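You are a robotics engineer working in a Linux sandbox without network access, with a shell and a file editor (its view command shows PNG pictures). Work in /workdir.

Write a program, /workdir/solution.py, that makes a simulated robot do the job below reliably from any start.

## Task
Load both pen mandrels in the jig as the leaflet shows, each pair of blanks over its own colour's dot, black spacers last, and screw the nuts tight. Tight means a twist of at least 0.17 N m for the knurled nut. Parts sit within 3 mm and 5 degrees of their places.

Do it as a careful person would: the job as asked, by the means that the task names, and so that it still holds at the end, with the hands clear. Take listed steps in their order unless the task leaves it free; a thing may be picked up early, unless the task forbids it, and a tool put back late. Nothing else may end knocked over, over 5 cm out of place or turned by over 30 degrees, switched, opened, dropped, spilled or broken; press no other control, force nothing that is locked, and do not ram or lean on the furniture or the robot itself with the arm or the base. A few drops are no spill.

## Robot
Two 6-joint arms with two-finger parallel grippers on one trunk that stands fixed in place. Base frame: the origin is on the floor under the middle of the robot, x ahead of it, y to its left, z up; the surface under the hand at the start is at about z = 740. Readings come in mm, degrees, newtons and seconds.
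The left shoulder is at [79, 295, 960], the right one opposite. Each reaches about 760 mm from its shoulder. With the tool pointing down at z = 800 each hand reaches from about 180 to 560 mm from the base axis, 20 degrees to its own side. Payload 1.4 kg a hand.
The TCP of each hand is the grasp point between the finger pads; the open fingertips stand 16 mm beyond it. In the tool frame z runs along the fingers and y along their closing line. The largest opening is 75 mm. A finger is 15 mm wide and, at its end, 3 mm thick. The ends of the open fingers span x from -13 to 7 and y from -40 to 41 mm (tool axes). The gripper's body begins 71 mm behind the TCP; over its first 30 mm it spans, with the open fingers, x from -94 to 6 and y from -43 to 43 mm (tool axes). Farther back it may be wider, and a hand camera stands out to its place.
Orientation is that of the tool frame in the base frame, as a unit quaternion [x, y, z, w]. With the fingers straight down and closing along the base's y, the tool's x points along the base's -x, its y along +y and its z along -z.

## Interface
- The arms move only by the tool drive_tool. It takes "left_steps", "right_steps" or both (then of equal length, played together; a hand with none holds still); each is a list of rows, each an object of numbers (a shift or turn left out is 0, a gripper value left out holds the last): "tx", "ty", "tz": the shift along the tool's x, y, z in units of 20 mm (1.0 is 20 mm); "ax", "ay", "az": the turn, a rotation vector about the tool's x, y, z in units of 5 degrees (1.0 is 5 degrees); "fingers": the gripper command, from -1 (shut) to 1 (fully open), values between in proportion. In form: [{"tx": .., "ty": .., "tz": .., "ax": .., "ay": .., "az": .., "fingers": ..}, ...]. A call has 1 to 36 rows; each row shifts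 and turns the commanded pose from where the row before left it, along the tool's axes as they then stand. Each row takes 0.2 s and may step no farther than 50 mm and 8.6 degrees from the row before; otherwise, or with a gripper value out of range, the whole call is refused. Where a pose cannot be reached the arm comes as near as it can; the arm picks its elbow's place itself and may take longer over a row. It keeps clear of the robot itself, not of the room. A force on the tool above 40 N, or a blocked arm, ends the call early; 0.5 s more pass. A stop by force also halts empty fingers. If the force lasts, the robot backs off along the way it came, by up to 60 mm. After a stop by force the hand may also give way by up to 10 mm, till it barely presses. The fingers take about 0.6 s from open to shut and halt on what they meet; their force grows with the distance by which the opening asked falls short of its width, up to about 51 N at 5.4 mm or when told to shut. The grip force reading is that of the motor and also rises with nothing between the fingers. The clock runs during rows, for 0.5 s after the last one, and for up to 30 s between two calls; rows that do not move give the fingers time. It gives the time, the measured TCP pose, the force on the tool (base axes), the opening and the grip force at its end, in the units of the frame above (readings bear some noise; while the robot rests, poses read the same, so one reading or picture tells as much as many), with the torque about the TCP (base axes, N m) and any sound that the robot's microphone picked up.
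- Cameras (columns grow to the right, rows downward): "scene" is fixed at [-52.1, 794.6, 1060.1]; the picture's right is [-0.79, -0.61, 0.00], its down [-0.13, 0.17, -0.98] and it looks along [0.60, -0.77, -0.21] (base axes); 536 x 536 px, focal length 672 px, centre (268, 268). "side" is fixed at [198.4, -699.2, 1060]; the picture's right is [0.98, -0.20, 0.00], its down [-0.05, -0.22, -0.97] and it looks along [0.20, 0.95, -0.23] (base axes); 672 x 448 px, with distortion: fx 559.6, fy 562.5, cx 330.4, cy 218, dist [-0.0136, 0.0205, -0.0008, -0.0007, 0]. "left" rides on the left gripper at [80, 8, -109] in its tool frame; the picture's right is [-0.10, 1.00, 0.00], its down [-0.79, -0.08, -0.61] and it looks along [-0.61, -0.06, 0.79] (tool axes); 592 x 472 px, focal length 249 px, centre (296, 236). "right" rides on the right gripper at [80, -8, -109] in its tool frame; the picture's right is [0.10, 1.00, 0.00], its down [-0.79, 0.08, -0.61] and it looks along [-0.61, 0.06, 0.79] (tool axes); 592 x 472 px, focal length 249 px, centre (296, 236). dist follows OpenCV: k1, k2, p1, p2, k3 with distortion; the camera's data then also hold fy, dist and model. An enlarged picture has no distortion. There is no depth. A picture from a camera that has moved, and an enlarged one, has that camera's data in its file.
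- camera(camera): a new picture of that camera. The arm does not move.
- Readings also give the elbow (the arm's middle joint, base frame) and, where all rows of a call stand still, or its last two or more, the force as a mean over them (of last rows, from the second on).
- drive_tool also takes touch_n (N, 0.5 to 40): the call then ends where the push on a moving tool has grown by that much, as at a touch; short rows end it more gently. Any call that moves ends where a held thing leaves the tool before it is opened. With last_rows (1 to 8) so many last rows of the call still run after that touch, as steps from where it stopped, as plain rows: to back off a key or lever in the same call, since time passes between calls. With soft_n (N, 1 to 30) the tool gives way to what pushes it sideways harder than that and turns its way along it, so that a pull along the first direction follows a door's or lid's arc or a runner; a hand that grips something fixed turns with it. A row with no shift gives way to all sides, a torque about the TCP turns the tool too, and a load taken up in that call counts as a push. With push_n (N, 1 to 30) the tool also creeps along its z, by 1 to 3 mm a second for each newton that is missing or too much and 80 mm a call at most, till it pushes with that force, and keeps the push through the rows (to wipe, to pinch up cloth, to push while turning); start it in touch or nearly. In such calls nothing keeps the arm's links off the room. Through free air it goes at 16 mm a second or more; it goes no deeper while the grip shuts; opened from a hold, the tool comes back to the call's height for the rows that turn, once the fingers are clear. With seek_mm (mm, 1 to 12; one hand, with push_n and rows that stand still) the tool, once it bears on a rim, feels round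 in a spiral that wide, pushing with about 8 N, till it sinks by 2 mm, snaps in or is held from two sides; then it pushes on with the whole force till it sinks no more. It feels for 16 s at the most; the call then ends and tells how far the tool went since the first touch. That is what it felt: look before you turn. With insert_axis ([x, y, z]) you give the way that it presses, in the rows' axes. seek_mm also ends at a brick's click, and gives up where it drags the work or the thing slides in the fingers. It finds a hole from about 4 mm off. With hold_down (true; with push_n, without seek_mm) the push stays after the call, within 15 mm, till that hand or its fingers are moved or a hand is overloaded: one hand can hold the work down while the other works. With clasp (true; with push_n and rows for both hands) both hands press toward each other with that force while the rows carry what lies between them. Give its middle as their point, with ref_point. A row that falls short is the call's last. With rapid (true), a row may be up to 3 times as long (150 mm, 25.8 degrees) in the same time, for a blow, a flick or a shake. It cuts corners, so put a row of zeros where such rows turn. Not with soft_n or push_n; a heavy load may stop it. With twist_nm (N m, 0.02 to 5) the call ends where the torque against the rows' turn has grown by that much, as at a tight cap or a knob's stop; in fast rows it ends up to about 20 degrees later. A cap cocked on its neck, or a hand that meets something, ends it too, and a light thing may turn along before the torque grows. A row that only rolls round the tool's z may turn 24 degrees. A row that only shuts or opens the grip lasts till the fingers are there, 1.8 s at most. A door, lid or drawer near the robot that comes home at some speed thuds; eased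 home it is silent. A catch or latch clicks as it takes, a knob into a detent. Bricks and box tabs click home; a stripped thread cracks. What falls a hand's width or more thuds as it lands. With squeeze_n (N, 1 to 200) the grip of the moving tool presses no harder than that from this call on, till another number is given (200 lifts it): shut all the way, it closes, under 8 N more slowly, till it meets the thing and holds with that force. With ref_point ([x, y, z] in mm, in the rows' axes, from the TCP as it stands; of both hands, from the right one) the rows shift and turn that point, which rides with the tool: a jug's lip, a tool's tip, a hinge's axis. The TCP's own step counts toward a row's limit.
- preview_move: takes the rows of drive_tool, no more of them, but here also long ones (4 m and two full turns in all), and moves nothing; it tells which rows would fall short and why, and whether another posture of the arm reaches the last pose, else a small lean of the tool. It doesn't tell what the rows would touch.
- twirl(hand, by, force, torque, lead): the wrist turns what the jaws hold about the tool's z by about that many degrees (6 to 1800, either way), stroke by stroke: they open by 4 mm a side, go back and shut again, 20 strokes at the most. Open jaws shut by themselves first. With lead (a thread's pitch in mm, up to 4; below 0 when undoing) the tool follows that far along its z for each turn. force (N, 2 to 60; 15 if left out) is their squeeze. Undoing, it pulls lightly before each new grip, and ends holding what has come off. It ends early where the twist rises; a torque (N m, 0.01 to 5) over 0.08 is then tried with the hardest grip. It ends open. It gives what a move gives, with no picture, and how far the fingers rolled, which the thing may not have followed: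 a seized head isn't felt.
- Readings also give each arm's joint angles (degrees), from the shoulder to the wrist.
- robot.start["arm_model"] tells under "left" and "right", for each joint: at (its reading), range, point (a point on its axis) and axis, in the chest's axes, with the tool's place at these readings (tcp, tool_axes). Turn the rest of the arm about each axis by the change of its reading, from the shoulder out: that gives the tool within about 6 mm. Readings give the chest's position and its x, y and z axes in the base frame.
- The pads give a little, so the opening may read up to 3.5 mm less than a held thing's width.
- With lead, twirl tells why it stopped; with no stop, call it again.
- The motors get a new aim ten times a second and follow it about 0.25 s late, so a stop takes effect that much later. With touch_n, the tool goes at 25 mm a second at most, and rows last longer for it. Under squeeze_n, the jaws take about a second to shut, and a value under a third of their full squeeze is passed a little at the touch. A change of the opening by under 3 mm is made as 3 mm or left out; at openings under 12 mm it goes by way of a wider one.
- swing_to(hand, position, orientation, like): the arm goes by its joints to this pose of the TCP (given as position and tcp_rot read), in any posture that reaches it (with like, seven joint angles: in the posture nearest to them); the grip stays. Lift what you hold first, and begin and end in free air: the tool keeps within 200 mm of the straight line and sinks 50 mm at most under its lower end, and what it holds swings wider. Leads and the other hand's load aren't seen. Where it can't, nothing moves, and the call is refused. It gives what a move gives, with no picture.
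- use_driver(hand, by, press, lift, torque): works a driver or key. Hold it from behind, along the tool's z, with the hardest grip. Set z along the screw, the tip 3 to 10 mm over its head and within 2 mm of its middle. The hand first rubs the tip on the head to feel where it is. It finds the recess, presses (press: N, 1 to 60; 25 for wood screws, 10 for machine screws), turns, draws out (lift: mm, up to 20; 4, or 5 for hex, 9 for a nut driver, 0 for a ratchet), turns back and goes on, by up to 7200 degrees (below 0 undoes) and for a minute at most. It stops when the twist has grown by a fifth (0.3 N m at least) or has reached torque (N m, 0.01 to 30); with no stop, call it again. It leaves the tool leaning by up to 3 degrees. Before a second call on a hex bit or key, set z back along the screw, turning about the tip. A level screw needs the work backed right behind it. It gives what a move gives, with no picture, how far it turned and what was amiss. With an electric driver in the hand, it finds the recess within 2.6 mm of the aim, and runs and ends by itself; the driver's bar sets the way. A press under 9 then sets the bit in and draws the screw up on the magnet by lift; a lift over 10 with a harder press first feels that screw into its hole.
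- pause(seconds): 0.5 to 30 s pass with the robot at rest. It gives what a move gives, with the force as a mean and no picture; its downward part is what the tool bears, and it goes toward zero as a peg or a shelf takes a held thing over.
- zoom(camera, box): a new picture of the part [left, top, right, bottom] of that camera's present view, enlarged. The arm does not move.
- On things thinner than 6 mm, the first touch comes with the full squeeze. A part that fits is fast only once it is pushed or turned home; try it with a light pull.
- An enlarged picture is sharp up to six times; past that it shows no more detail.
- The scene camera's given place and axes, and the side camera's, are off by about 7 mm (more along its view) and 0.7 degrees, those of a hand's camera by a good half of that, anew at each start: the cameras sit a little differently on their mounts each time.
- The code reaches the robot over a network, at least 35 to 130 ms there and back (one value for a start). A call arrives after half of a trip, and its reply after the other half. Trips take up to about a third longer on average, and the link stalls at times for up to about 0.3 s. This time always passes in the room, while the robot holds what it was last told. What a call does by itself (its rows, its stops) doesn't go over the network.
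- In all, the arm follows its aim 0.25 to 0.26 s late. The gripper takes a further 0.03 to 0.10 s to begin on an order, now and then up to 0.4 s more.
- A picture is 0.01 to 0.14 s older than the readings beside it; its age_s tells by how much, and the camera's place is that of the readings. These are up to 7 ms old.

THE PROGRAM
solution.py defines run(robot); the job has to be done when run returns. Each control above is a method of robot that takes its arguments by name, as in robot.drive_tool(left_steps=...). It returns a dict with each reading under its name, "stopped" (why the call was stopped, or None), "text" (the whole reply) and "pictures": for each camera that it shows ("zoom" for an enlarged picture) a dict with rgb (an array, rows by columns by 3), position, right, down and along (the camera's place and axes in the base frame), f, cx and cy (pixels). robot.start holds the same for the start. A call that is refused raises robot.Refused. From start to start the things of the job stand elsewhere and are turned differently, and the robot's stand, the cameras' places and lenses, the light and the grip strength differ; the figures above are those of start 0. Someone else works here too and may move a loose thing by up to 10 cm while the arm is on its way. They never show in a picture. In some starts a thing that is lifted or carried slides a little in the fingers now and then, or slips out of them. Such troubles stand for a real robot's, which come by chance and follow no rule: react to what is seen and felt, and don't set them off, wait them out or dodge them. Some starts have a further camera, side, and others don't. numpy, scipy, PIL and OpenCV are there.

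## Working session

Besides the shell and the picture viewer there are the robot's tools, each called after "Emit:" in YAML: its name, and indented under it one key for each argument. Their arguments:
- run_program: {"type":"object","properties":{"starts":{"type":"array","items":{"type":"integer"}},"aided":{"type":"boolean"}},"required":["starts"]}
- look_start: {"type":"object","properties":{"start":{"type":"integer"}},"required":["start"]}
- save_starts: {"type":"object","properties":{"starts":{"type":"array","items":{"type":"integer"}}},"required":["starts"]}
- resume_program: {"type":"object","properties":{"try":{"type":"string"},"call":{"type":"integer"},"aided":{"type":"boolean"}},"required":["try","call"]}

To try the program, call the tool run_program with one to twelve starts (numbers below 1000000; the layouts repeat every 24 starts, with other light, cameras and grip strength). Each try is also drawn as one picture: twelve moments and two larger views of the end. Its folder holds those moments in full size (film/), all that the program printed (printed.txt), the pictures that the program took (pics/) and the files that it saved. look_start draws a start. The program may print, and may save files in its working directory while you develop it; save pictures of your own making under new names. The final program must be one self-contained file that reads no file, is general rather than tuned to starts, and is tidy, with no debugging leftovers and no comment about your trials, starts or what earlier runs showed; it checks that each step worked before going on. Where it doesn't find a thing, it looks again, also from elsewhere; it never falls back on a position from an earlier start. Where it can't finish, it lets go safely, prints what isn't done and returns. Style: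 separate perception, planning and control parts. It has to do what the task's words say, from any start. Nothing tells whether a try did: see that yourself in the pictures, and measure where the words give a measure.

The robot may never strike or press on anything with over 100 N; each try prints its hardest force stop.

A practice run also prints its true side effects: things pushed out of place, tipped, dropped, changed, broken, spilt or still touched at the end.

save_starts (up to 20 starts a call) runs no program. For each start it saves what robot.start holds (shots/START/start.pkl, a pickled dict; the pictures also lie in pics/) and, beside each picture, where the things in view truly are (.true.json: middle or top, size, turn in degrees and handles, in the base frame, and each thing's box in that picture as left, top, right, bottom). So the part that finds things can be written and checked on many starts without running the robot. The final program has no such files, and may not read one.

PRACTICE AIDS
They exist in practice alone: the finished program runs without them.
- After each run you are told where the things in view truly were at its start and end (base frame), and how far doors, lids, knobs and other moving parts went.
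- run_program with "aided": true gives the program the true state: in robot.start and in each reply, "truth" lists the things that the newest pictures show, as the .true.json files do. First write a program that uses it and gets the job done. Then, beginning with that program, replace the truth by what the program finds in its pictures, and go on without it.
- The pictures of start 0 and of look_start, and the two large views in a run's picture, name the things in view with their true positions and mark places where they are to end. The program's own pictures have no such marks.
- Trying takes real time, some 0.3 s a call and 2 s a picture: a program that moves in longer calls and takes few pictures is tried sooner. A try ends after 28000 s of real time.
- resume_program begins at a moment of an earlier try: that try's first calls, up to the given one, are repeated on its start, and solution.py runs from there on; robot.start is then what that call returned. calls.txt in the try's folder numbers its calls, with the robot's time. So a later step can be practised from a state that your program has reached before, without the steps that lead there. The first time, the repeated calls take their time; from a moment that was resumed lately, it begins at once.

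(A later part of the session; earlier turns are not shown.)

```bash
cd /workdir && cat src/a_base.py src/d_planning.py
```

```text
"""Load two pen mandrels in their jig and screw the nuts tight.

Lengths are in mm and angles in degrees, in the robot's base frame.  The file has four parts:
perception, the arms' calibration, planning and control, followed by the job itself.
"""
from contextlib import suppress
from copy import copy
from dataclasses import dataclass, field, replace
from functools import cached_property, partial
from itertools import combinations, product

import cv2
import numpy as np
from scipy.sparse.csgraph import dijkstra
from scipy.spatial.transform import Rotation

# ======================================================================================
# Dimensions of the kit and of the hand
# ======================================================================================

TABLE = 740.0
AREA = ((190.0, 760.0), (-680.0, 680.0))                         # the table within the arms' reach
UP = np.array([0.0, 0.0, 1.0])

PARTS = {"steel": (6.5, 11.0), "brass": (8.0, 12.0), "spacer": (7.5, 16.0), "nut": (12.5, 11.0),
         "yellow": (9.5, 50.0), "purple": (9.5, 50.0)}           # half width and height
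BLANKS = ("yellow", "purple")
COUNTS = {"mandrel": 2, "steel": 4, "brass": 2, "spacer": 2, "nut": 2, "yellow": 2, "purple": 2}
ORDER = ("mandrel", "steel", "blank", "brass", "blank", "steel", "spacer", "nut")
WEIGHTS = {"steel": 0.08, "brass": 0.16, "spacer": 0.1, "nut": 0.4, "yellow": 0.2, "purple": 0.2, "mandrel": 2.0}
CHAMFERS = {"steel": 0.45, "brass": 0.5, "spacer": 0.5, "nut": 0.9}
BLANK_CHAMFERS = (1.1, 0.6)                              # along it, and round its ends
BORE, BORE_MOUTH = 3.3, 4.15

JIG_HEIGHT, JIG_HALF, JIG_FOOT = 67.0, (33.0, 85.0), (47.0, 99.0)
SOCKET_OFFSET, SOCKET_MOUTH, DOT_OFFSET, DOT_RADIUS = 55.0, 13.3, 23.5, 6.5
RACK_HEIGHT, RACK_HALF, RACK_FOOT, RACK_PITCH = 56.0, (56.0, 23.0), (80.0, 36.0), 68.0
FOOT_HEIGHT, RACK_SEAT = 8.0, 11.0
SOCKET_DEPTH, HEX_TURN = 10.0, 0.0

MANDREL, SHANK, COLLAR_TOP, FIRST_SEAT = 240.0, 46.0, 72.0, 73.5   # measured from its lower end
THREAD, PITCH, NUT_START = 16.0, 1.0, 228.5
ROD_RADIUS, COLLAR_FLAT, SHANK_RADIUS, SHANK_END = 3.1, 11.0, 8.75, 7.7

HEIGHTS = {"jig": JIG_HEIGHT, "rack": RACK_HEIGHT, "socket": 0.0, "mandrel": MANDREL,
           **{kind: height for kind, (_, height) in PARTS.items()}}

FULL_GAP = 75.0


class Trouble(Exception):
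    """A step did not work."""


class Unseen(Trouble):
    """A look did not show what it should."""


class Slid(Unseen):
    """A mandrel has slid through the fingers."""


class Barred(Trouble):
    """An arm finds no way to a pose."""


class Stopped(Trouble):
    """The robot ended a move early."""


class Retry(Trouble):
    """A step did not work, but the map is still right."""


class Hopeless(Exception):
    """The job can't be finished."""


# ======================================================================================
# Geometry
# ======================================================================================

def unit(v):
    return v / (np.linalg.norm(v, axis=-1, keepdims=True) + 1e-12)


def turned(vector):
    """Matrices of rotation vectors that are given in degrees."""
    vector = np.asarray(vector, float)
    flat = Rotation.from_rotvec(np.radians(vector.reshape(-1, 3))).as_matrix()
    return flat.reshape(vector.shape + (3,))


def turn_of(matrix):
    """Rotation vectors, in degrees, of matrices."""
    flat = Rotation.from_matrix(matrix.reshape(-1, 3, 3)).as_rotvec(degrees=True)
    return flat.reshape(matrix.shape[:-1])


def yawed(angle):
    return turned(np.multiply.outer(angle, UP))


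def heading(angle):
    return yawed(angle)[..., 0]


def bearing(v):
    return np.degrees(np.arctan2(v[..., 1], v[..., 0]))


def wrap(angle, period=360.0):
    return (angle + period / 2) % period - period / 2


def evenly(limit, step):
    """Values from -limit to limit, about step apart, with zero among them."""
    count = int(limit / step + 0.5)
    return np.arange(-count, count + 1) * limit / max(count, 1)


def level_distance(a, b):
    return np.linalg.norm((np.asarray(a) - b)[..., :2], axis=-1)


def tool_axes(azimuth, tilt, spin=0.0):
    """The tool leaning by tilt from straight down toward azimuth, then rolled by spin."""
    return (yawed(azimuth) @ turned(np.multiply.outer(180.0 - np.asarray(tilt), [0, 1, 0]))
            @ yawed(spin))


def pose_of(place, axes):
    """Homogeneous matrices of places and axes."""
    place, axes = np.asarray(place, float), np.asarray(axes, float)
    pose = np.zeros(np.broadcast_shapes(place.shape[:-1], axes.shape[:-2]) + (4, 4))
    pose[..., :3, :3], pose[..., :3, 3], pose[..., 3, 3] = axes, place, 1.0
    return pose


def shifted(pose, shift):
    return pose_of(pose[..., :3, 3] + shift, pose[..., :3, :3])


def swung(pose, centre, angles):
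    """A pose turned about the upright through centre, rising and sinking as on the thread."""
    return pose_of(centre + np.multiply.outer(angles, UP) * PITCH / 360, yawed(angles)) @ shifted(pose, -centre)


def carried(pose, points):
    """Points given in a pose's own axes, in the frame of that pose."""
    return points @ np.swapaxes(pose[..., :3, :3], -1, -2) + pose[..., None, :3, 3]


def difference(goal, pose):
    """The shift and the turn that take pose to goal."""
    turn = turn_of(goal[..., :3, :3] @ np.swapaxes(pose[..., :3, :3], -1, -2))
    return np.concatenate([goal[..., :3, 3] - pose[..., :3, 3], turn], -1)


@dataclass(eq=False)
class Body:
    """A rigid thing; `at` is the middle of its lower face."""
    kind: str
    at: np.ndarray
    axes: np.ndarray = field(default_factory=lambda: np.eye(3))
    score: float = 0.0
    colours: tuple = ()
    feature: object = None                               # the piece of it that is looked for, if not all
    pivot: float = None                                  # the height of that piece

    def point(self, local):
        return self.at + np.asarray(local, float) @ self.axes.T

    def local(self, point):
        return (point - self.at) @ self.axes

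    @property
    def yaw(self):
        return bearing(self.axes[:, 0])

    @property
    def lying(self):
        return abs(self.axes[2, 2]) < 0.5

    @property
    def height(self):
        return HEIGHTS[self.kind]

    @property
    def middle(self):
        return self.point([0, 0, self.height / 2 if self.pivot is None else self.pivot])

    @property
    def top(self):
        return self.point([0, 0, self.height])

    @property
    def pose(self):
        return pose_of(self.at, self.axes)

    def moved(self, shift, turn=(0, 0, 0)):
        """A copy that is shifted, and turned about its middle."""
        turn = turned(turn)
        return replace(self, at=self.middle + shift + turn @ (self.at - self.middle), axes=turn @ self.axes)

    def flipped(self):
        """A copy of a lying body that is turned end for end."""
        return self.moved(0.0, 180 * UP)

    def posed(self, pose):
        return replace(self, at=pose[:3, 3].copy(), axes=pose[:3, :3].copy())

# ======================================================================================
# Planning
# ======================================================================================

FAR = 60.0                                               # clearances count up to this


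def finger_balls():
    """Balls (x, y, z, radius) that fill one finger; y counts from its inner face."""
    balls = []
    for z in (14, 10.5, 6, 0.5, -6, -14, -23, -33, -44, -56):
        radius = (3 + 0.3 * (16 - z)) / 2
        low, high = np.interp(z, [-56, -44, -23, 14], [-98, -84, -44, -6.5]) + 1.3 * radius, 6.5 - radius
        balls += [(x, radius, z, radius) for x in np.linspace(low, high, int((high - low) / radius / 1.6) + 2)]
    return np.array(balls)


FINGER_BALLS = finger_balls()
HAND_BALLS = np.array([(x, y, -75, 14) for x in (-83, -63, -44, -25, -5) for y in (-32, -11, 11, 32)]
                      + [(-80, 0, -96, 16)] + [(-43, 0, z, 31) for z in (-105, -130, -155, -178)]
                      + [(x, 0, -118, 9) for x in (0, 14, 28, 42, 56, 70)])
CAMERA_BALL = np.array([0, 0, -12, 19.0])                # in the camera's axes


def prisms(body):
    """Rounded prisms (half x, half y, rounding, low, high) that bound a body."""
    if body.kind == "jig":
        return [(*JIG_HALF, 0, 0, JIG_HEIGHT), (*JIG_FOOT, 0, 0, FOOT_HEIGHT)]
    if body.kind == "rack":
        return [(*RACK_HALF, 0, 0, RACK_HEIGHT), (*RACK_FOOT, 0, 0, FOOT_HEIGHT)]
    if body.kind == "mandrel":
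        return [(0, 0, SHANK_RADIUS, 0, SHANK), (0, 0, COLLAR_FLAT * 1.15, SHANK, COLLAR_TOP),
                (0, 0, ROD_RADIUS, COLLAR_TOP, MANDREL)]
    radius, height = PARTS[body.kind]
    return [(radius, radius, 0, 0, height) if body.kind in BLANKS else (0, 0, radius, 0, height)]


def block(low, high):
    """An upright box as a solid."""
    return pose_of(np.add(low, high) / 2, np.eye(3)), np.subtract(high, low) / 2, 0.0


def solids_of(body):
    berth = 2.5 * (body.kind in BLANKS)                  # a blank tips over easily
    return [(pose_of(body.point([0, 0, (low + high) / 2]), body.axes), np.array([x, y, (high - low) / 2 + berth]),
             rounding + berth) for x, y, rounding, low, high in prisms(body)]


def column(place, radius, height=75.0):
    return pose_of(place + height / 2 * UP, np.eye(3)), np.array([0, 0, height / 2]), radius


def balls_of(body):
    """Balls that cover a body, in the frame that it is posed in."""
    balls = []
    for x, y, rounding, low, high in prisms(body):
        radius = np.hypot(x, y) + rounding
        inset = min(radius, (high - low) / 2)
        for z in np.linspace(low + inset, high - inset, int((high - low) / (radius + 6)) + 1):
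            balls.append((*body.point([0, 0, z]), radius))
    return np.array(balls)


def hulls_of(body):
    """Sets of points whose hulls cover a body."""
    hulls = []
    for x, y, rounding, low, high in prisms(body):
        corners = np.array(list(product({x, -x}, {y, -y}, (low - 0.5, high + 0.5))))
        hulls.append(body.point(np.vstack(corners[:, None] + arc(rounding + 1 + min(x, 10) / 4, 0, 12)[:, :3])))
    return hulls


def distances(points, solids):
    """From each point to the nearest solid."""
    flat = points.reshape(-1, 3)
    nearest = np.full(len(flat), 2 * FAR)
    columns = np.ascontiguousarray(flat.T)
    for pose, half, rounding in solids:
        bounds = np.abs(pose[:3, :3]) @ (half + [rounding, rounding, 0]) + 1.5 * FAR
        near = np.flatnonzero((np.abs(columns - pose[:3, 3:]) < bounds[:, None]).all(0))
        x, y, z = np.abs(pose[:3, :3].T @ (columns[:, near] - pose[:3, 3:])) - half[:, None]
        side = np.hypot(np.maximum(x, 0), np.maximum(y, 0)) + np.minimum(np.maximum(x, y), 0) - rounding
        gap = np.hypot(np.maximum(side, 0), np.maximum(z, 0)) + np.minimum(np.maximum(side, z), 0)
        nearest[near] = np.minimum(nearest[near], gap)
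    return nearest.reshape(points.shape[:-1])


class World:
    """What is known to be on the table."""
    STAND = [block((-200, -420, 770), (160, 420, 850))]
    UNSEEN = [block((AREA[0][0], -1000, TABLE), (1200, 1000, TABLE + RACK_SEAT + MANDREL + 5))]

    def __init__(self):
        self.bodies, self.jig, self.clutter = [], None, list(self.UNSEEN)
        self.stacks, self.spots, self.mishaps = [], None, []

    def solids(self, without=()):
        return self.STAND + self.clutter + [solid for body in self.bodies if body not in without
                                            for solid in solids_of(body)]

    def of_kind(self, *kinds):
        return [body for body in self.bodies if body.kind in kinds]

    def loose(self, *kinds):
        """Those that are not yet in the jig."""
        return [body for body in self.of_kind(*kinds) if not any(body in stack.bodies for stack in self.stacks)]

    def missing(self):
        """The kinds of which the map holds too few."""
        return [kind for kind, count in COUNTS.items() if len(self.of_kind(kind)) < count]

    def misgivings(self, chain, poses):
        """What it costs to use tool poses like those at which a step has failed."""
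        return sum(3.0 * (np.linalg.norm(difference(poses, pose) * TURN_WEIGHT, axis=-1) < 90)
                   for other, pose in self.mishaps if other is chain)

    def changed(self, without, added=()):
        other = copy(self)
        other.bodies = [body for body in self.bodies if body not in without] + list(added)
        return other

    def mark_spots(self):
        """Places to put a part down at: those amid the things that stand on the table."""
        known = np.array([body.at[:2] for body in self.bodies], np.float32)
        grid = np.stack(np.meshgrid(*[np.arange(*ends, 20.0) for ends in AREA], TABLE), -1).reshape(-1, 3)
        hull = cv2.convexHull(known)
        self.spots = grid[[cv2.pointPolygonTest(hull, (x, y), True) > 5 for x, y, _ in grid]]


def arm_balls(chain, joints, gap, load=None):
    """Centres and radii of balls that cover forearm, hand and load."""
    links = chain.links(joints)
    tool = links[..., 5, :, :] @ chain.tool
    camera = [*carried(chain.mount(), CAMERA_BALL[None, :3])[0], CAMERA_BALL[3]]
    balls = np.vstack([FINGER_BALLS, FINGER_BALLS * [1, -1, 1, 1], HAND_BALLS, camera] + ([balls_of(load)] if load else []))
    sides = np.sign(balls[:, 1:2]) * (np.arange(len(balls)) < 2 * len(FINGER_BALLS))[:, None]
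    centres = carried(tool, balls[:, :3]) + sides * (np.asarray(gap)[..., None] / 2 * tool[..., :3, 1])[..., None, :]
    elbow, wrist, knuckle, palm = np.moveaxis(chain.riding(links, chain.points)[..., 2:, :], -2, 0)
    limb = [wrist + share * (elbow - wrist) for share in (0, 0.17, 0.34, 0.5)] + [knuckle + (knuckle - palm) / 3]
    return np.concatenate([centres, np.stack(limb, -2)], -2), np.r_[balls[:, 3], [48] * len(limb)]


def clearance(chain, joints, solids, gap, load=None, table=True):
    """How far the arm, with this opening and load, stays from the solids and from the table."""
    centres, radii = arm_balls(chain, joints, gap, load)
    room = distances(centres, solids) - radii
    above = centres[..., 2] - radii - TABLE
    above[..., :0 if table else 2 * len(FINGER_BALLS)] = FAR
    return np.minimum(np.minimum(room, above).min(-1), FAR)


# ---- Ways through free air -------------------------------------------------------------

LEVERS = np.array([9.0, 9.0, 7.0, 4.5, 3.5, 2.5])        # mm that a degree of each joint may move the hand


def span(a, b):
    return np.linalg.norm((a - b) * LEVERS, axis=-1)


def route(chain, start, goal, solids, gap, load=None, margin=22.0):
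    """Joint poses from start to goal that keep the margin, or as much of it as their ends allow."""
    ends = clearance(chain, np.array([start, goal]), solids, gap, load)
    places = chain.pose(np.array([start, goal]))[:, :3, 3]

    def free(joints):
        away = np.linalg.norm(chain.pose(joints)[:, None, :3, 3] - places, axis=-1)
        return clearance(chain, joints, solids, gap, load) >= np.minimum(margin, (ends - 1.5 + 0.08 * away).min(1))
< truncated lines 381-549 >
...6 / np.clip(room - least + 1, 0.1, 14) + 3 / (np.minimum(slack, 15) + 1)
        rows[rows] = (room > least) & (slack > 1)
        if not rows.any():
            break
    stretch = np.maximum(level_distance(poses[..., :3, 3], chain.points[0]) - 500, 0) / 90
    costs += (np.abs(joints[..., 4] - 90) / 45) ** 2 + stretch ** 2 + np.clip((62 - elbow) / 10, 0, 2.5) ** 2
    return np.where(rows, costs, np.inf)


def hidden_share(chain, poses, body, solids):
    """How much of a part the solids hide from the camera at each tool pose."""
    eyes = (poses @ chain.mount())[..., None, :3, 3]
    radius, height = PARTS.get(body.kind, (COLLAR_FLAT, COLLAR_TOP))
    marks = body.point(np.vstack([arc(radius, z, 4)[:, :3] for z in (1, height / 2, height)]))
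    shares = np.linspace(0.05, 0.85, 18)[:, None, None, None, None]
    return (distances(marks + shares * (eyes - marks), solids) < 2).any(0).mean(-1)


def hover_height(body, grip):
    """How far above its grip the hand first stops."""
    return 30 if body.lying else body.height - grip.height + 22


def pick_costs(chain, world, body, grips):
    """Costs of taking a body up, or of putting it down, by grip and azimuth."""
    solids, costs = world.solids([body]), np.full((len(grips), len(AZIMUTHS)), np.inf)
    columns = AZIMUTHS == 90 if body.lying else AZIMUTHS % (90 if body.kind in BLANKS else 10) == 0
    poses = body.pose @ np.array([grip.tool(AZIMUTHS[columns]) for grip in grips])
    if body.kind == "mandrel" and not body.lying:
        stages, hidden = ((0, 0, 8), (STAND_OFF, 0, 8), (0, RACK_HEIGHT, 8)), 0.0
    else:
        high = np.array([hover_height(body, grip) for grip in grips])
        stages = ((0, 0, 2.5), (0, high.max() / 2, 2.5), (0, high.max(), 5))
        hidden = hidden_share(chain, shifted(poses, high[:, None, None] * UP), body, solids)
        hidden = np.where(hidden > 0.3, np.inf, 10 * hidden) + 2 * hidden_share(chain, poses, body, solids)
    gaps = np.c_[[width_of(body, grip.askew) + 2 * JAW_ROOM for grip in grips]]
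    costs[:, columns] = stance_costs(chain, poses, stages, solids, gaps) + hidden + world.misgivings(chain, poses)
    return costs + np.c_[[grip.cost for grip in grips]]


def handier(arms, world, body):
    """A part that lies is the same from both ends; this gives it the way round that suits the hands."""
    def cost(each):
        return min(99, *(pick_costs(arm.chain, world, each, lying_grips(each)).min() for arm in arms)) - each.axes[0, 2]
    return min(body, body.flipped(), key=cost) if body.lying and body.kind in PARTS else body


def clockwise_runs(costs):
    """For how many azimuths in a row, clockwise from each, the costs stay low."""
    return np.cumprod([np.roll(costs < 9, k, -1) for k in range(16)], 0).sum(0)


def fit_costs(chain, world, body, grips, stack):
    """Costs of fitting a body at its place in the jig, by grip and by azimuth from the jig's x."""
    poses = pose_of(stack.entry(body), world.jig.axes) @ np.array([grip.tool(AZIMUTHS) for grip in grips])
    depth = min(stack.entry(body)[2] - stack.seat(body)[2], 80)
    solids = world.solids((body, *stack.bodies))
    stages = ((0, 32, 10), (0, 0, 10), (0, -depth / 2, 8), (0, -depth, 6), (STAND_OFF, -depth, 8))
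    costs = stance_costs(chain, poses, stages, solids, width_of(body) + 2 * JAW_ROOM) + world.misgivings(chain, poses)
    if body.kind in BLANKS:
        costs += 6 * (AZIMUTHS % 90 > 0) + np.abs(wrap(AZIMUTHS, 90)) / 10
    if body.kind == "nut":                               # its first turn should be a long one
        steps = clockwise_runs(costs)
        costs = np.where(steps > 4, costs / 2 + (16 - steps) / 3, np.inf)
    return costs


def feeling_round(radius):
    """Level offsets to try in turn: none at first, then round a circle."""
    return [np.zeros(3), *(radius * heading(np.array([180.0, 0, 90, 270, 135, 315, 45, 225])))]


def free_depth(arm, pose, most, world):
    """How far the hand can sink from a pose, with a rod between its fingers."""
    depths = np.arange(most, 0, -2.0)[::-1]
    joints, reached = arm.chain.solve(shifted(pose, -np.outer(depths, UP)), arm.joints)
    free = reached & (clearance(arm.chain, joints, world.solids(), arm.gap + 8) > 3.5)
    return depths[np.cumprod(free) > 0].max(initial=0.0)


def free_turn(arm, pose, centre, solids):
    """How far the hand can swing from a pose, clockwise round the upright through centre."""
    angles = -np.arange(3.0, 160, 3)
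    joints, reached = arm.chain.solve(swung(pose, centre, angles))
    free = (reached & (slack_of(arm.chain, joints) > 2) & (np.abs(joints[:, 4] - 90) < 60)
            & (clearance(arm.chain, joints, solids, 50) > 8))
    return angles[np.cumprod(free) > 0].min(initial=0.0)


def best_wrench(arms, world, stack):
    """The arm, grip and azimuth from which a nut on its rod can be turned farthest at a stroke."""
    nut, options = stack.bodies[-1], []
    poses = pose_of(nut.at, np.eye(3)) @ np.array([grip.tool(AZIMUTHS) for grip in WRENCH_GRIPS])
    for arm in arms:
        costs = stance_costs(arm.chain, poses, ((0, 0, 8), (0, -8, 8), (STAND_OFF, 0, 8)), world.solids(stack.bodies), 50)
        costs = costs / 3 - clockwise_runs(costs) + np.c_[[grip.cost for grip in WRENCH_GRIPS]]
        grip, azimuth = np.unravel_index(costs.argmin(), costs.shape)
        options.append((costs.min(), arm, WRENCH_GRIPS[grip], AZIMUTHS[azimuth]))
    return min(options, key=lambda option: option[0])[1:]


class Stack:
    """One socket of the jig and what stands in it, from the mandrel up."""

    def __init__(self, jig, side):
        self.colour, self.bodies = jig.colours[side > 0], []
        self.socket, self.tight = jig.point([0, side * SOCKET_OFFSET, JIG_HEIGHT]), False

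    @property
    def needs(self):
        """The kind of thing that comes next; None when all are on."""
        kind = (*ORDER, None)[len(self.bodies)]
        return self.colour if kind == "blank" else kind

    @property
    def filled(self):
        """How high up the mandrel its parts reach."""
        return FIRST_SEAT + sum(part.height for part in self.bodies[1:])

    def shift(self, change):
        for body in self.bodies:
            body.at = body.at + change

    def entry(self, body):
        """Where the body's lower face meets the socket or the rod."""
        return self.bodies[0].top if self.bodies and body.kind != "mandrel" else self.socket

    def seat(self, body):
        if body.kind == "mandrel":
            return self.socket - (SHANK + SOCKET_DEPTH) * UP
        return self.bodies[0].point(self.filled * UP)


@dataclass(eq=False)
class Transfer:
    """One arm takes a body with a grip and brings it to a stack, or to a spot on the table."""
    arm: object
    body: Body
    grip: Grip
    taking: float                                        # azimuths, in the body's and in the goal's axes
    leaving: float
    goal: object
    cost: float


def best_transfer(arm, body, grips, taking, leaving, goal):
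    """The cheapest pairing of the costs of taking a body and of leaving it."""
    costs = taking[:, :, None] + leaving[:, None, :]
    if body.kind == "mandrel":                           # its hexagon has to meet the socket's
        costs = costs + np.where((AZIMUTHS[:, None] - AZIMUTHS - HEX_TURN) % 60 == 0, 0, np.inf)
    grip, first, second = np.unravel_index(costs.argmin(), costs.shape)
    return Transfer(arm, body, grips[grip], AZIMUTHS[first], AZIMUTHS[second], goal, costs.min())


def cheapest(transfers):
    return min((each for each in transfers if each and each.cost < np.inf), key=lambda each: each.cost, default=None)


def direct_transfer(arms, world, bodies, stack):
    """The best way to bring one of the bodies to the stack in one go; None if there is none."""
    options = []
    for arm, body in product(arms, bodies):
        if body.lying and body.kind in PARTS:
            continue
        grips = grips_for(body)
        taking = pick_costs(arm.chain, world, body, grips)
        if np.isfinite(taking).any():
            options.append(best_transfer(arm, body, grips, taking, fit_costs(arm.chain, world, body, grips, stack), stack))
    return cheapest(options)


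def within_reach(arms, world, body, most=np.inf):
    """Whether a hand can take a part up at less than this cost."""
    return any(pick_costs(arm.chain, world, body, grips).min() < most
               for grips in (grips_for(body), relay_grips(body))[:1 + (body.kind in PARTS)] for arm in arms)


def relay(arms, world, body, suits):
    """A way to move a part to a free spot, where suits(world, part) holds; None if there is none."""
    grips, ways = relay_grips(body), []
    for arm in arms:
        taking = pick_costs(arm.chain, world, body, grips)
        best = [k for k in np.argsort(taking.min(1))[:6] if taking[k].min() < np.inf]
        standing = [replace(grips[k], lean=0, tilt=min(grips[k].tilt, steepest(body))) for k in best]
        ways += [(arm, [grips[k] for k in best], standing, taking[best])] * bool(best)
    room = distances(world.spots + 8 * UP, world.solids([body]))
    order = np.argsort(level_distance(world.spots, world.jig.point([-140, 0, 0])) / 8 - np.minimum(room, 70))
    found = []
    for spot in world.spots[order][room[order] > 30][:80 * bool(ways)]:
        if any(level_distance(spot, option.goal.at) < 35 for option in found):
            continue
        for yaw in (0, 30, -30) if body.kind in BLANKS else (0,):
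            moved = replace(body, at=spot, axes=yawed(world.jig.yaw + yaw))
            after = world.changed([body], [moved])
            option = cheapest(best_transfer(arm, body, grips, taking, pick_costs(arm.chain, after, moved, standing), moved)
                              for arm, grips, standing, taking in ways)
            if option and suits(after, moved):
                found.append(option)
                break
        if len(found) > 2:
            break
    return cheapest(found)


def blockers_of(arms, world, body):
    """The fewest neighbours that keep the hands from a part; none if moving them would not help."""
    blockers = sorted((other for other in world.loose(*PARTS) if other is not body and level_distance(other.at, body.at) < 190),
                      key=lambda other: -level_distance(other.at, body.at))
    if within_reach(arms, world, body) or not within_reach(arms, world.changed(blockers), body):
        return []
    for other in list(blockers):
        if within_reach(arms, world.changed([each for each in blockers if each is not other]), body):
            blockers.remove(other)
    return blockers


def clear_way(arms, world, body, depth=1):
    """A way to move one of the neighbours that keep the hands from a part."""
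    blockers = blockers_of(arms, world, body)
    option = cheapest(relay(arms, world, other, lambda after, _: within_reach(arms, after.changed(blockers), body))
                      for other in blockers)
    return option or cheapest(clear_way(arms, world, other, depth - 1) for other in blockers if depth)


def suiting(arms, stacks, most):
    """A test of whether a part can be taken to one of the stacks at less than this cost."""
    def suits(world, part):
        direct = cheapest(direct_transfer(arms, world, [part], stack) for stack in stacks)
        return direct is not None and direct.cost < most
    return suits


def bring_out(arms, world, bodies, stacks):
    """A step toward having one of these parts where it can be taken to one of the stacks."""
    for most in (EASY, np.inf):
        option = cheapest(relay(arms, world, body, suiting(arms, stacks, most)) for body in bodies)
        if option:
            return option
    return cheapest(clear_way(arms, world, body) for body in bodies)


def hole_under(world, place):
    """Where a mandrel stands that has slid into a hole right under this place; None if there is no hole."""
    rack = world.of_kind("rack")[0]
    floors = ([rack.point([side * RACK_PITCH / 2, 0, RACK_SEAT]) for side in (1, -1)]
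              + [stack.socket - SHANK * UP for stack in world.stacks])
    return next((floor for floor in floors if level_distance(floor, place) < 12), None)


def parking_pose(arm, world):
    """The pose of the held mandrel on the nearest free spot from which it can be taken again."""
    spots = world.spots[distances(world.spots + 8 * UP, world.solids()) > 25]
    to_tool, options = np.linalg.inv(arm.load.pose), []
    for spot in sorted(spots, key=lambda spot: level_distance(spot, arm.held.at)):
        azimuths = bearing(spot - arm.chain.points[0]) + np.array([0.0, 25, -25]) - bearing(forward(to_tool))
        poses = pose_of(spot, yawed(azimuths))
        stages = ((0, 0, 10), (0, JIG_HEIGHT + 14, 10), (STAND_OFF, 0, 10))
        costs = stance_costs(arm.chain, poses @ to_tool, stages, world.solids(), FULL_GAP / 2)
        if costs.min() < np.inf and within_reach([arm], world, arm.load.posed(poses[costs.argmin()]), 7):
            room = distances(spot[None] + 8 * UP, world.solids())[0]
            options.append((costs.min() + level_distance(spot, arm.held.at) / 40 - min(room, 60) / 10, poses[costs.argmin()]))
        if len(options) > 7:
            break
    return min(options, key=lambda option: option[0], default=(0, None))[1]


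def shut_in(arms, world):
    """The parts that the hands could hardly get at with the mandrels in the jig, and the stacks as they then are."""
    later = world.changed(world.loose("mandrel", *PARTS))
    stacks = [copy(stack) for stack in world.stacks]
    for stack in stacks:
        mandrel = Body("mandrel", np.zeros(3))
        stack.bodies = [replace(mandrel, at=stack.seat(mandrel))]
        later.clutter = later.clutter + [column(stack.socket, 18, MANDREL - SHANK)]
    return [part for part in world.loose(*PARTS) if not within_reach(arms, later, part, 8)], stacks


def next_transfer(arms, world):
    """What to move next, going through the leaflet's steps on both mandrels in turn."""
    level = min(len(stack.bodies) for stack in world.stacks)
    stacks = [stack for stack in world.stacks if len(stack.bodies) == level]
    if not any(stack.bodies for stack in world.stacks):
        parts, later = shut_in(arms, world)
        for part in parts:
            early = bring_out(arms, world, [part], later)
            if early:
                return early
    option = cheapest(direct_transfer(arms, world, world.loose(stack.needs), stack) for stack in stacks)
    if option is None and level == 0:
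        return cheapest(clear_way(arms, world, mandrel) for mandrel in world.loose("mandrel"))
    if option is None:
        return cheapest(bring_out(arms, world, world.loose(stack.needs), [stack]) for stack in stacks)
    if level > 0 and option.cost > EASY + 1:
        detour = relay(arms, world, option.body, suiting(arms, [option.goal], EASY))
        return detour if detour and detour.cost + 3 < option.cost else option
    return option
```

```bash
cd /workdir && cat src/e_control.py src/h_job.py
```

```text
# ======================================================================================
# Control
# ======================================================================================

# Degrees by which each joint trails its aim: without load, for each N m of load, and to one side.
FRICTION = np.array([0.37, 0.65, 1.0, 0.75, 0.85, 0.85])
LOAD_FRICTION = np.array([0, 0.095, 0, 0.25, 0, 0])
BIAS = np.array([0.0, -0.35, -0.1, 0.0, 0.0, 0.0])
COMPLIANCE = np.array([0, 0.6, 0.7, 5, 5, 5])             # degrees for each N m that a held thing adds
STICTION = np.array([0.45, 0.6, 0.45, 0.4, 0.4, 0.35])
TAP_GAIN = np.array([0.45, 0.38, 0.48, 0.4, 0.42, 0.38])   # how far a joint follows a tap of one row
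GEAR_PLAY, READING_NOISE = 0.15, 0.1
STRETCHED = 44.0                                         # with the elbow straighter, a tap throws the hand about
STAGE = 40.0


class Arm:
    """One arm with its hand and camera."""

    def __init__(self, robot, side, world):
        self.robot, self.side, self.world = robot, side, world
        self.chain = Chain(robot.start, side)
        self.play, self.joints, self.load = np.zeros(6), self.chain.zero, None
        self.stiction = np.array([STICTION] * 2)         # downward and upward, as last felt
        self.drift = np.zeros(6)                         # by how much moves have lately missed
        self.read(robot.start)
        self.aim = self.joints
        self.command = self.chain.read_pose(self.joints)

    # ---- Readings

    def read(self, reply):
        self.reply = reply
        pose = pose_of(self.reading("position"), Rotation.from_quat(self.reading("tcp_rot")).as_matrix())
        self.moved_to(self.chain.joints_at(pose, self.reading("joint angles")[JOINTS], [0.05] * 3 + [0.1] * 3))

    def reading(self, name):
        return np.array(self.reply[f"{self.side}_{name}"], float)

    def moved_to(self, joints):
        change = joints - self.joints
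        self.play = np.clip(self.play + change * (np.abs(change) > READING_NOISE) / GEAR_PLAY, -1, 1)
        self.joints = joints

    gap = property(lambda self: float(self.reading("finger_gap")))
    twist = property(lambda self: float(self.reading("torque")[2]))
    pose = property(lambda self: self.chain.pose(self.joints, self.play))
    held = property(lambda self: self.load.posed(self.pose @ self.load.pose))

    def view(self, box):
        """An enlarged picture, with the camera where it truly is."""
        view = View(self.robot.zoom(camera=self.side, box=[int(edge) for edge in box])["pictures"]["zoom"])
        tool = view.pose @ np.linalg.inv(self.chain.read_mount)
        self.moved_to(self.chain.joints_at(tool, self.joints, [0.05] * 3 + [0.01] * 3))
        view.pose = self.pose @ self.chain.mount()
        return view

    def wide_view(self):
        """The half of the picture that the hand leaves free, at twice the size."""
        width, height = self.frame.size // 2
        left, right = self.view((0, 0, width, height)), self.view((width, 0, 2 * width, height))
        gain = np.median((left.rgb[:, -1] + 1.0) / (right.rgb[:, 0] + 1.0), 0)
        halves = [left.rgb / np.maximum(gain, 1), right.rgb * np.minimum(gain, 1)]
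        left.rgb, left.pose = np.hstack(halves).round().astype(np.uint8), right.pose
        return left

    def close_view(self, points, border=8.0):
        """An enlarged picture of these points, with a border in mm."""
        frame = self.frame
        pixels = frame.project(points)
        reach = np.ptp(pixels, axis=0) / 2 + border * frame.focal / frame.depth(points).min()
        half = frame.size / 2 * np.clip((2 * reach / frame.size).max(), 1 / 6, 1)
        middle = np.clip((pixels.min(0) + pixels.max(0)) / 2, half, frame.size - half)
        return self.view(np.r_[middle - half, middle + half].round())

    @property
    def frame(self):
        """The camera as it now stands, without a new picture."""
        view = copy(self.chain.lens)
        view.pose = self.pose @ self.chain.mount()
        return view

    # ---- Moves

    def rows_to(self, aim, rapid):
        """The rows that take the commanded pose to these joint aims."""
        goal, rows = self.chain.read_pose(aim), []
        shift, turn = np.split(difference(goal, self.command), 2)
        count = int(max(np.linalg.norm(shift) / 49, np.linalg.norm(turn) / 8.5) / (1 + 2 * rapid)) + 1
        for _ in range(count):
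            values = np.r_[shift @ self.command[:3, :3] / 20, turn @ self.command[:3, :3] / 5] / count
            rows.append(dict(zip(("tx", "ty", "tz", "ax", "ay", "az"), values.tolist())))
            self.command = pose_of(self.command[:3, 3] + shift / count, turned(turn / count) @ self.command[:3, :3])
        self.command, self.aim = goal, aim
        self.moved_to(np.clip(self.joints, aim - 3.5 * FRICTION, aim + 3.5 * FRICTION))
        return rows

    def drive(self, aims, **options):
        """Go through joint aims, a row each."""
        self.send([row for aim in aims for row in self.rows_to(aim, "rapid" in options)], **options)

    def send(self, rows, **options):
        for first in range(0, len(rows), 36):
            self.read(self.robot.drive_tool(**{f"{self.side}_steps": rows[first:first + 36]}, **options))
            stopped = self.reply["stopped"] or any("out of reach" in key for key in self.reply) and "out of reach"
            if stopped:
                self.aim, self.command = self.joints, self.chain.read_pose(self.joints)
                self.resync()
                raise Stopped(f"the {self.side} arm was stopped: {stopped}")

    def resync(self):
        """Tell the arm its commanded pose outright; rows only tell it steps, whose errors add up."""
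        with suppress(self.robot.Refused):
            self.read(self.robot.swing_to(hand=self.side, position=self.command[:3, 3].tolist(),
                                          orientation=Rotation.from_matrix(self.command[:3, :3]).as_quat().tolist(),
                                          like=self.reading("joint angles").tolist()))

    def friction(self, joints):
        return FRICTION + LOAD_FRICTION * np.abs(self.chain.loads(joints))

    def bias(self, joints):
        """The middle of the friction's band: the aim that leaves each joint free of it."""
        if self.load is None:
            return BIAS + self.drift
        lifts = np.degrees(self.chain.jacobian(self.chain.links(joints), self.load.middle)[..., 2, :]) / 1000
        return BIAS + self.drift + COMPLIANCE * WEIGHTS[self.load.kind] * lifts

    def glide(self, way, rest=2, **options):
        """Go through joint poses, a row each, with aims that lead them by the friction."""
        way = np.vstack([way] + [way[-1]] * rest)
        leads = [np.clip((self.aim - self.bias(self.joints) - self.joints) / self.friction(self.joints), -1, 1)]
        for step in np.diff(way, axis=0, prepend=[self.joints]):
            leads.append(np.clip(leads[-1] + step / 0.15, -1, 1))
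        self.drive(way + self.bias(way) + leads[1:] * self.friction(way), **options)

    def tap(self, wanted):
        """Move the joints by small angles: a short, strong aim breaks their friction."""
        before, way = self.joints, np.sign(wanted)
        index = (way > 0).astype(int), np.arange(6)
        middle = before + self.bias(before)
        kick = way * (self.friction(before) + self.stiction[index]) + wanted / TAP_GAIN
        self.drive([middle, middle + kick, middle + wanted, middle + wanted], rapid=True)
        self.play[0] = 0.0                               # the jolt leaves the first joint anywhere in its play
        short = (np.abs(wanted) - (self.joints - before) * way) * np.abs(way)
        stuck = (short > 0.85 * np.abs(wanted)) & (way != 0)
        self.stiction[index] = np.clip(self.stiction[index] + 0.1 * stuck + np.clip(short, -0.25, 0.1) / 2, -0.3, 1.1)

    def miss(self, goal, point=(0, 0, 0)):
        """The shift of a point of the tool, and the turn, that would take the tool to the goal."""
        offset = pose_of(point, np.eye(3))
        return difference(goal @ offset, self.pose @ offset)

    def settle(self, goal, level, upright, turn=1.0, point=(0, 0, 0), tries=16):
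        """Bring the tool within these tolerances of the goal; tells whether that was reached."""
        allowed, stretched = np.array([level, level, upright, turn, turn, turn]), self.joints[2] < STRETCHED
        for _ in range(2 if stretched else tries):
            miss = self.miss(goal, point) / allowed
            if np.linalg.norm(miss) < 1:
                return True
            slope = self.chain.jacobian(self.chain.links(self.joints), point) / allowed[:, None]
            effects = np.linalg.norm(slope, axis=0)
            for held_still in (1e6, 0.0):                # the first joint has most play, so it is spared if it can be
                wanted = np.linalg.solve(slope.T @ slope + np.diag(0.03 * effects ** 2 + 0.3 + held_still * np.eye(6)[0]),
                                         slope.T @ miss)
                if np.linalg.norm(miss - slope @ wanted) < 0.8:
                    break
            if stretched or np.abs(wanted[:3]).max() > 1.0 or np.abs(wanted).max() > 2.0:
                self.follow([self.reach(goal)], 12)
            else:
                worth = np.abs(wanted) * effects
                self.tap(np.clip(wanted, -0.6, 0.6) * (worth > min(0.3, worth.max() / 2)))
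        return np.linalg.norm(self.miss(goal, point) / allowed) < 1

    def follow(self, way, step=45.0, rest=2):
        self.glide(paced([self.joints, *way], step), rest)

    def straight(self, *goals, step=9.0, **options):
        """Move the tool along straight lines through these poses."""
        pose, poses = self.pose, []
        for goal in goals:
            change = difference(goal, pose)
            count = int(np.linalg.norm(change * TURN_WEIGHT) / step) + 2
            shares = np.linspace(0, 1, count + 1)[1:, None]
            poses += list(pose_of(pose[:3, 3] + shares * change[:3], turned(shares * change[3:]) @ pose[:3, :3]))
            pose = goal
        way, reached = self.chain.solve(np.array(poses), self.joints)
        if not reached.all():
            raise Barred(f"the {self.side} arm can't go straight to its goal")
        self.glide(way, **options)

    def nodded(self, joints, depth):
        """These joints, with the hand lowered by the shoulder alone."""
        return joints + [0, -depth / self.chain.jacobian(self.chain.links(joints))[2, 1], 0, 0, 0, 0]

    def nod(self, depth):
        """Lower the hand in a way that lets no other joint stray."""
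        self.glide(np.linspace(self.joints, self.nodded(self.joints, depth), 6)[1:])

    def above(self, pose, depth):
        """The pose from which a nod of that depth leads to this one."""
        return self.chain.pose(self.nodded(self.reach(pose), -depth))

    def swing(self, pose, centre, first, last, step=6.0, **options):
        """Turn the tool from a pose about the upright through centre, from one angle to another."""
        count = int(abs(last - first) / step) + 2
        angles = np.interp(np.arange(1.0, count + 1), [0, 1, count - 1, count], [0, 0.5, count - 1.5, count - 1]) / (count - 1)
        way, reached = self.chain.solve(swung(pose, centre, first + angles * (last - first)))
        if not reached.all():
            raise Barred(f"the {self.side} arm can't swing round the nut")
        self.glide(way, **options)

    def back_off(self):
        """Out from between the things, by the way that leaves most room."""
        steps, options = np.linspace(0.2, 1, 5)[:, None], []
        for back, up in ((0, 50), (STAND_OFF, 0), (STAND_OFF, 20), (30, 45), (0, 20)):
            goals = shifted(self.pose, steps * (up * UP - back * forward(self.pose)))
            joints, reached = self.chain.solve(goals, self.joints)
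            if reached.all():
                options.append((clearance(self.chain, joints, self.world.solids(), self.gap, self.load).sum(), goals[-1]))
        if options:
            self.straight(max(options, key=lambda option: option[0])[1])

    def travel(self, goal, watch=None):
        """Go through free air to these joint readings; watch is called after each short stage."""
        self.resync()
        way = route(self.chain, self.joints, goal, self.world.solids(), self.gap, self.load)
        if way is None:
            raise Barred(f"the {self.side} arm has no free way")
        if watch:
            rows = paced(way, 25)
            gone = np.linalg.norm(np.diff(self.chain.pose(rows)[:, :3, 3], axis=0), axis=1).cumsum()
            for stage in np.split(rows, np.flatnonzero(np.diff(gone // STAGE, prepend=0)) + 1):
                self.glide(stage)
                watch()
        else:
            self.follow(way[1:])
            self.drift += 0.2 * np.clip(goal - self.joints, -1, 1) * (np.abs(goal - way[-2]) > 1.5)

    def reach(self, pose):
        """Joint readings for a pose near the present one, or else in the usual posture."""
        for near in (self.joints, None)[::1 if level_distance(pose[:3, 3], self.pose[:3, 3]) < 100 else -1]:
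            joints, reached = self.chain.solve(pose, near)
            if reached:
                return joints
        raise Barred(f"the {self.side} arm can't reach its goal")

    def rise(self):
        """From the start, straight up to over the tallest thing."""
        place = self.pose[:3, 3] * [1, 1, 0] + (TABLE + 312) * UP
        axes = tool_axes(bearing(place - self.chain.points[0]), 22)
        self.follow([self.chain.solve(pose_of(place, axes), self.joints)[0]])

    def park(self):
        """Out of the other arm's way."""
        outward = np.sign(self.chain.points[0, 1]) * 60
        place = self.chain.points[0] * [1, 1, 0] + 290 * heading(outward) + (TABLE + 315) * UP
        goal = self.chain.solve(pose_of(place, tool_axes(outward, 20)))[0]
        if span(goal, self.joints) > 60:
            self.travel(goal)

    # ---- Fingers

    def work_fingers(self, fingers, **options):
        with suppress(Stopped):                          # a stop halts the fingers, but eases the arm
            return self.send([{"fingers": fingers}, {}], **options)
        self.send([{"fingers": fingers}, {}], **options)

    def open(self, gap=FULL_GAP):
        self.load = None
        self.work_fingers(2 * min(gap / FULL_GAP, 1.0) - 1)

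    def shut(self, force):
        self.work_fingers(-1.0, squeeze_n=force)

# ======================================================================================
# The job
# ======================================================================================

class Job:
    MOST_SETBACKS = 20

    def __init__(self, robot):
        self.world = World()
        self.arms = [Arm(robot, side, self.world) for side in ("left", "right")]
        self.survey = Survey(self.arms, self.world)
        self.worker, self.transfer = None, None          # these stay set while a step is unfinished
        self.lost, self.doubted = None, []

    def call_up(self, arm):
        self.survey.take_turn(arm)
        self.worker = Worker(arm, self.world)
        return self.worker

    def take(self, transfer):
        worker, body = self.call_up(transfer.arm), transfer.body
        try:
            worker.take(body, transfer.grip, transfer.taking)
        except Trouble as trouble:
            self.world.mishaps.append((transfer.arm.chain, body.pose @ transfer.grip.tool(transfer.taking)))
            if not isinstance(trouble, (Retry, Barred)):
                self.doubt(body)
            raise

    def doubt(self, body):
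        """A thing that was not where the map has it is taken off the map; one in a hole only the third time."""
        self.doubted.append(body)
        if body in self.world.bodies and (hole_under(self.world, body.at) is None or self.doubted.count(body) > 2):
            self.world.bodies.remove(body)

    def deliver(self, transfer):
        worker, goal, grip, kind = self.worker, transfer.goal, transfer.grip, transfer.body.kind
        if isinstance(goal, Body):
            return worker.put_down(goal.at, grip, goal.yaw + transfer.leaving + grip.askew)
        fit_in = {"mandrel": worker.insert_mandrel, "nut": worker.start_nut}.get(kind, worker.thread_part)
        for attempts_left in (3, 2, 1, 0):
            try:
                return fit_in(goal, self.world.jig.yaw + transfer.leaving)
            except Trouble as trouble:
                if not worker.holds():
                    raise
                if not attempts_left:
                    entry = pose_of(goal.entry(transfer.body), self.world.jig.axes)
                    self.world.mishaps.append((transfer.arm.chain, entry @ grip.tool(transfer.leaving)))
                    raise
                print(f"Trying again: {trouble}.")
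            worker.raise_mandrel() if kind == "mandrel" else worker.arm.back_off()

    def recover(self):
        """Get the hand empty and into the open after a setback."""
        worker, arm, transfer = self.worker, self.worker.arm, self.transfer
        kind, goal, self.lost = transfer.body.kind, transfer.goal, arm.pose[:3, 3]
        if worker.holds() and kind == "mandrel":
            return worker.set_mandrel_aside()
        if worker.holds():
            arm.back_off()
            return worker.put_down(transfer.body.middle * [1, 1, 0] + TABLE * UP, transfer.grip,
                                   transfer.body.yaw + transfer.taking + transfer.grip.askew)
        arm.open(min(arm.gap + 2 * JAW_ROOM, FULL_GAP))
        arm.back_off()
        if (isinstance(goal, Stack) and goal.bodies and goal.needs == kind and kind in self.world.missing()
                and level_distance(self.lost, goal.socket) < 80):
            worker.look_on_rod(goal, kind, transfer.grip, self.world.jig.yaw + transfer.leaving)

    def step(self):
        """Do the next thing that is left to do."""
        loose_nuts = [stack for stack in self.world.stacks if stack.needs is None and not stack.tight]
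        if self.worker:
            self.recover()
        elif self.world.missing():
            self.survey.review(self.world.jig.at if self.lost is None else self.lost)
        elif loose_nuts:
            arm, grip, azimuth = best_wrench(self.arms, self.world, loose_nuts[0])
            self.call_up(arm).screw_down(loose_nuts[0], grip, azimuth)
        else:
            transfer = next_transfer(self.arms, self.world)
            if transfer is None:
                raise Hopeless("no hand can get at the next part")
            self.transfer = transfer
            self.take(transfer)
            self.deliver(transfer)
        self.worker = None

    def work(self):
        self.survey.run()
        setbacks = 0
        while self.worker or not all(stack.tight for stack in self.world.stacks):
            try:
                self.step()
            except Trouble as trouble:
                print(f"Setback: {trouble}.")
                setbacks += 1
                if setbacks > self.MOST_SETBACKS:
                    raise Hopeless("there were too many setbacks") from trouble

    def finish(self):
        """Leave the hands empty and clear, and tell what is left undone."""
        for _ in range(2):
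            with suppress(Trouble):
                if self.worker:
                    self.recover()
                self.worker = None
        for arm in self.arms:
            with suppress(Trouble):
                arm.park()
        for stack in self.world.stacks:
            if stack.needs:
                print(f"The {stack.colour} side still lacks: {', '.join(ORDER[len(stack.bodies):])}.")
            elif not stack.tight:
                print(f"The nut on the {stack.colour} side is not tight.")


def run(robot):
    job = Job(robot)
    try:
        job.work()
        print("Both mandrels are loaded and their nuts are tight.")
    except (Hopeless, Trouble) as reason:
        print(f"The job is not done: {reason}.")
    job.finish()
```

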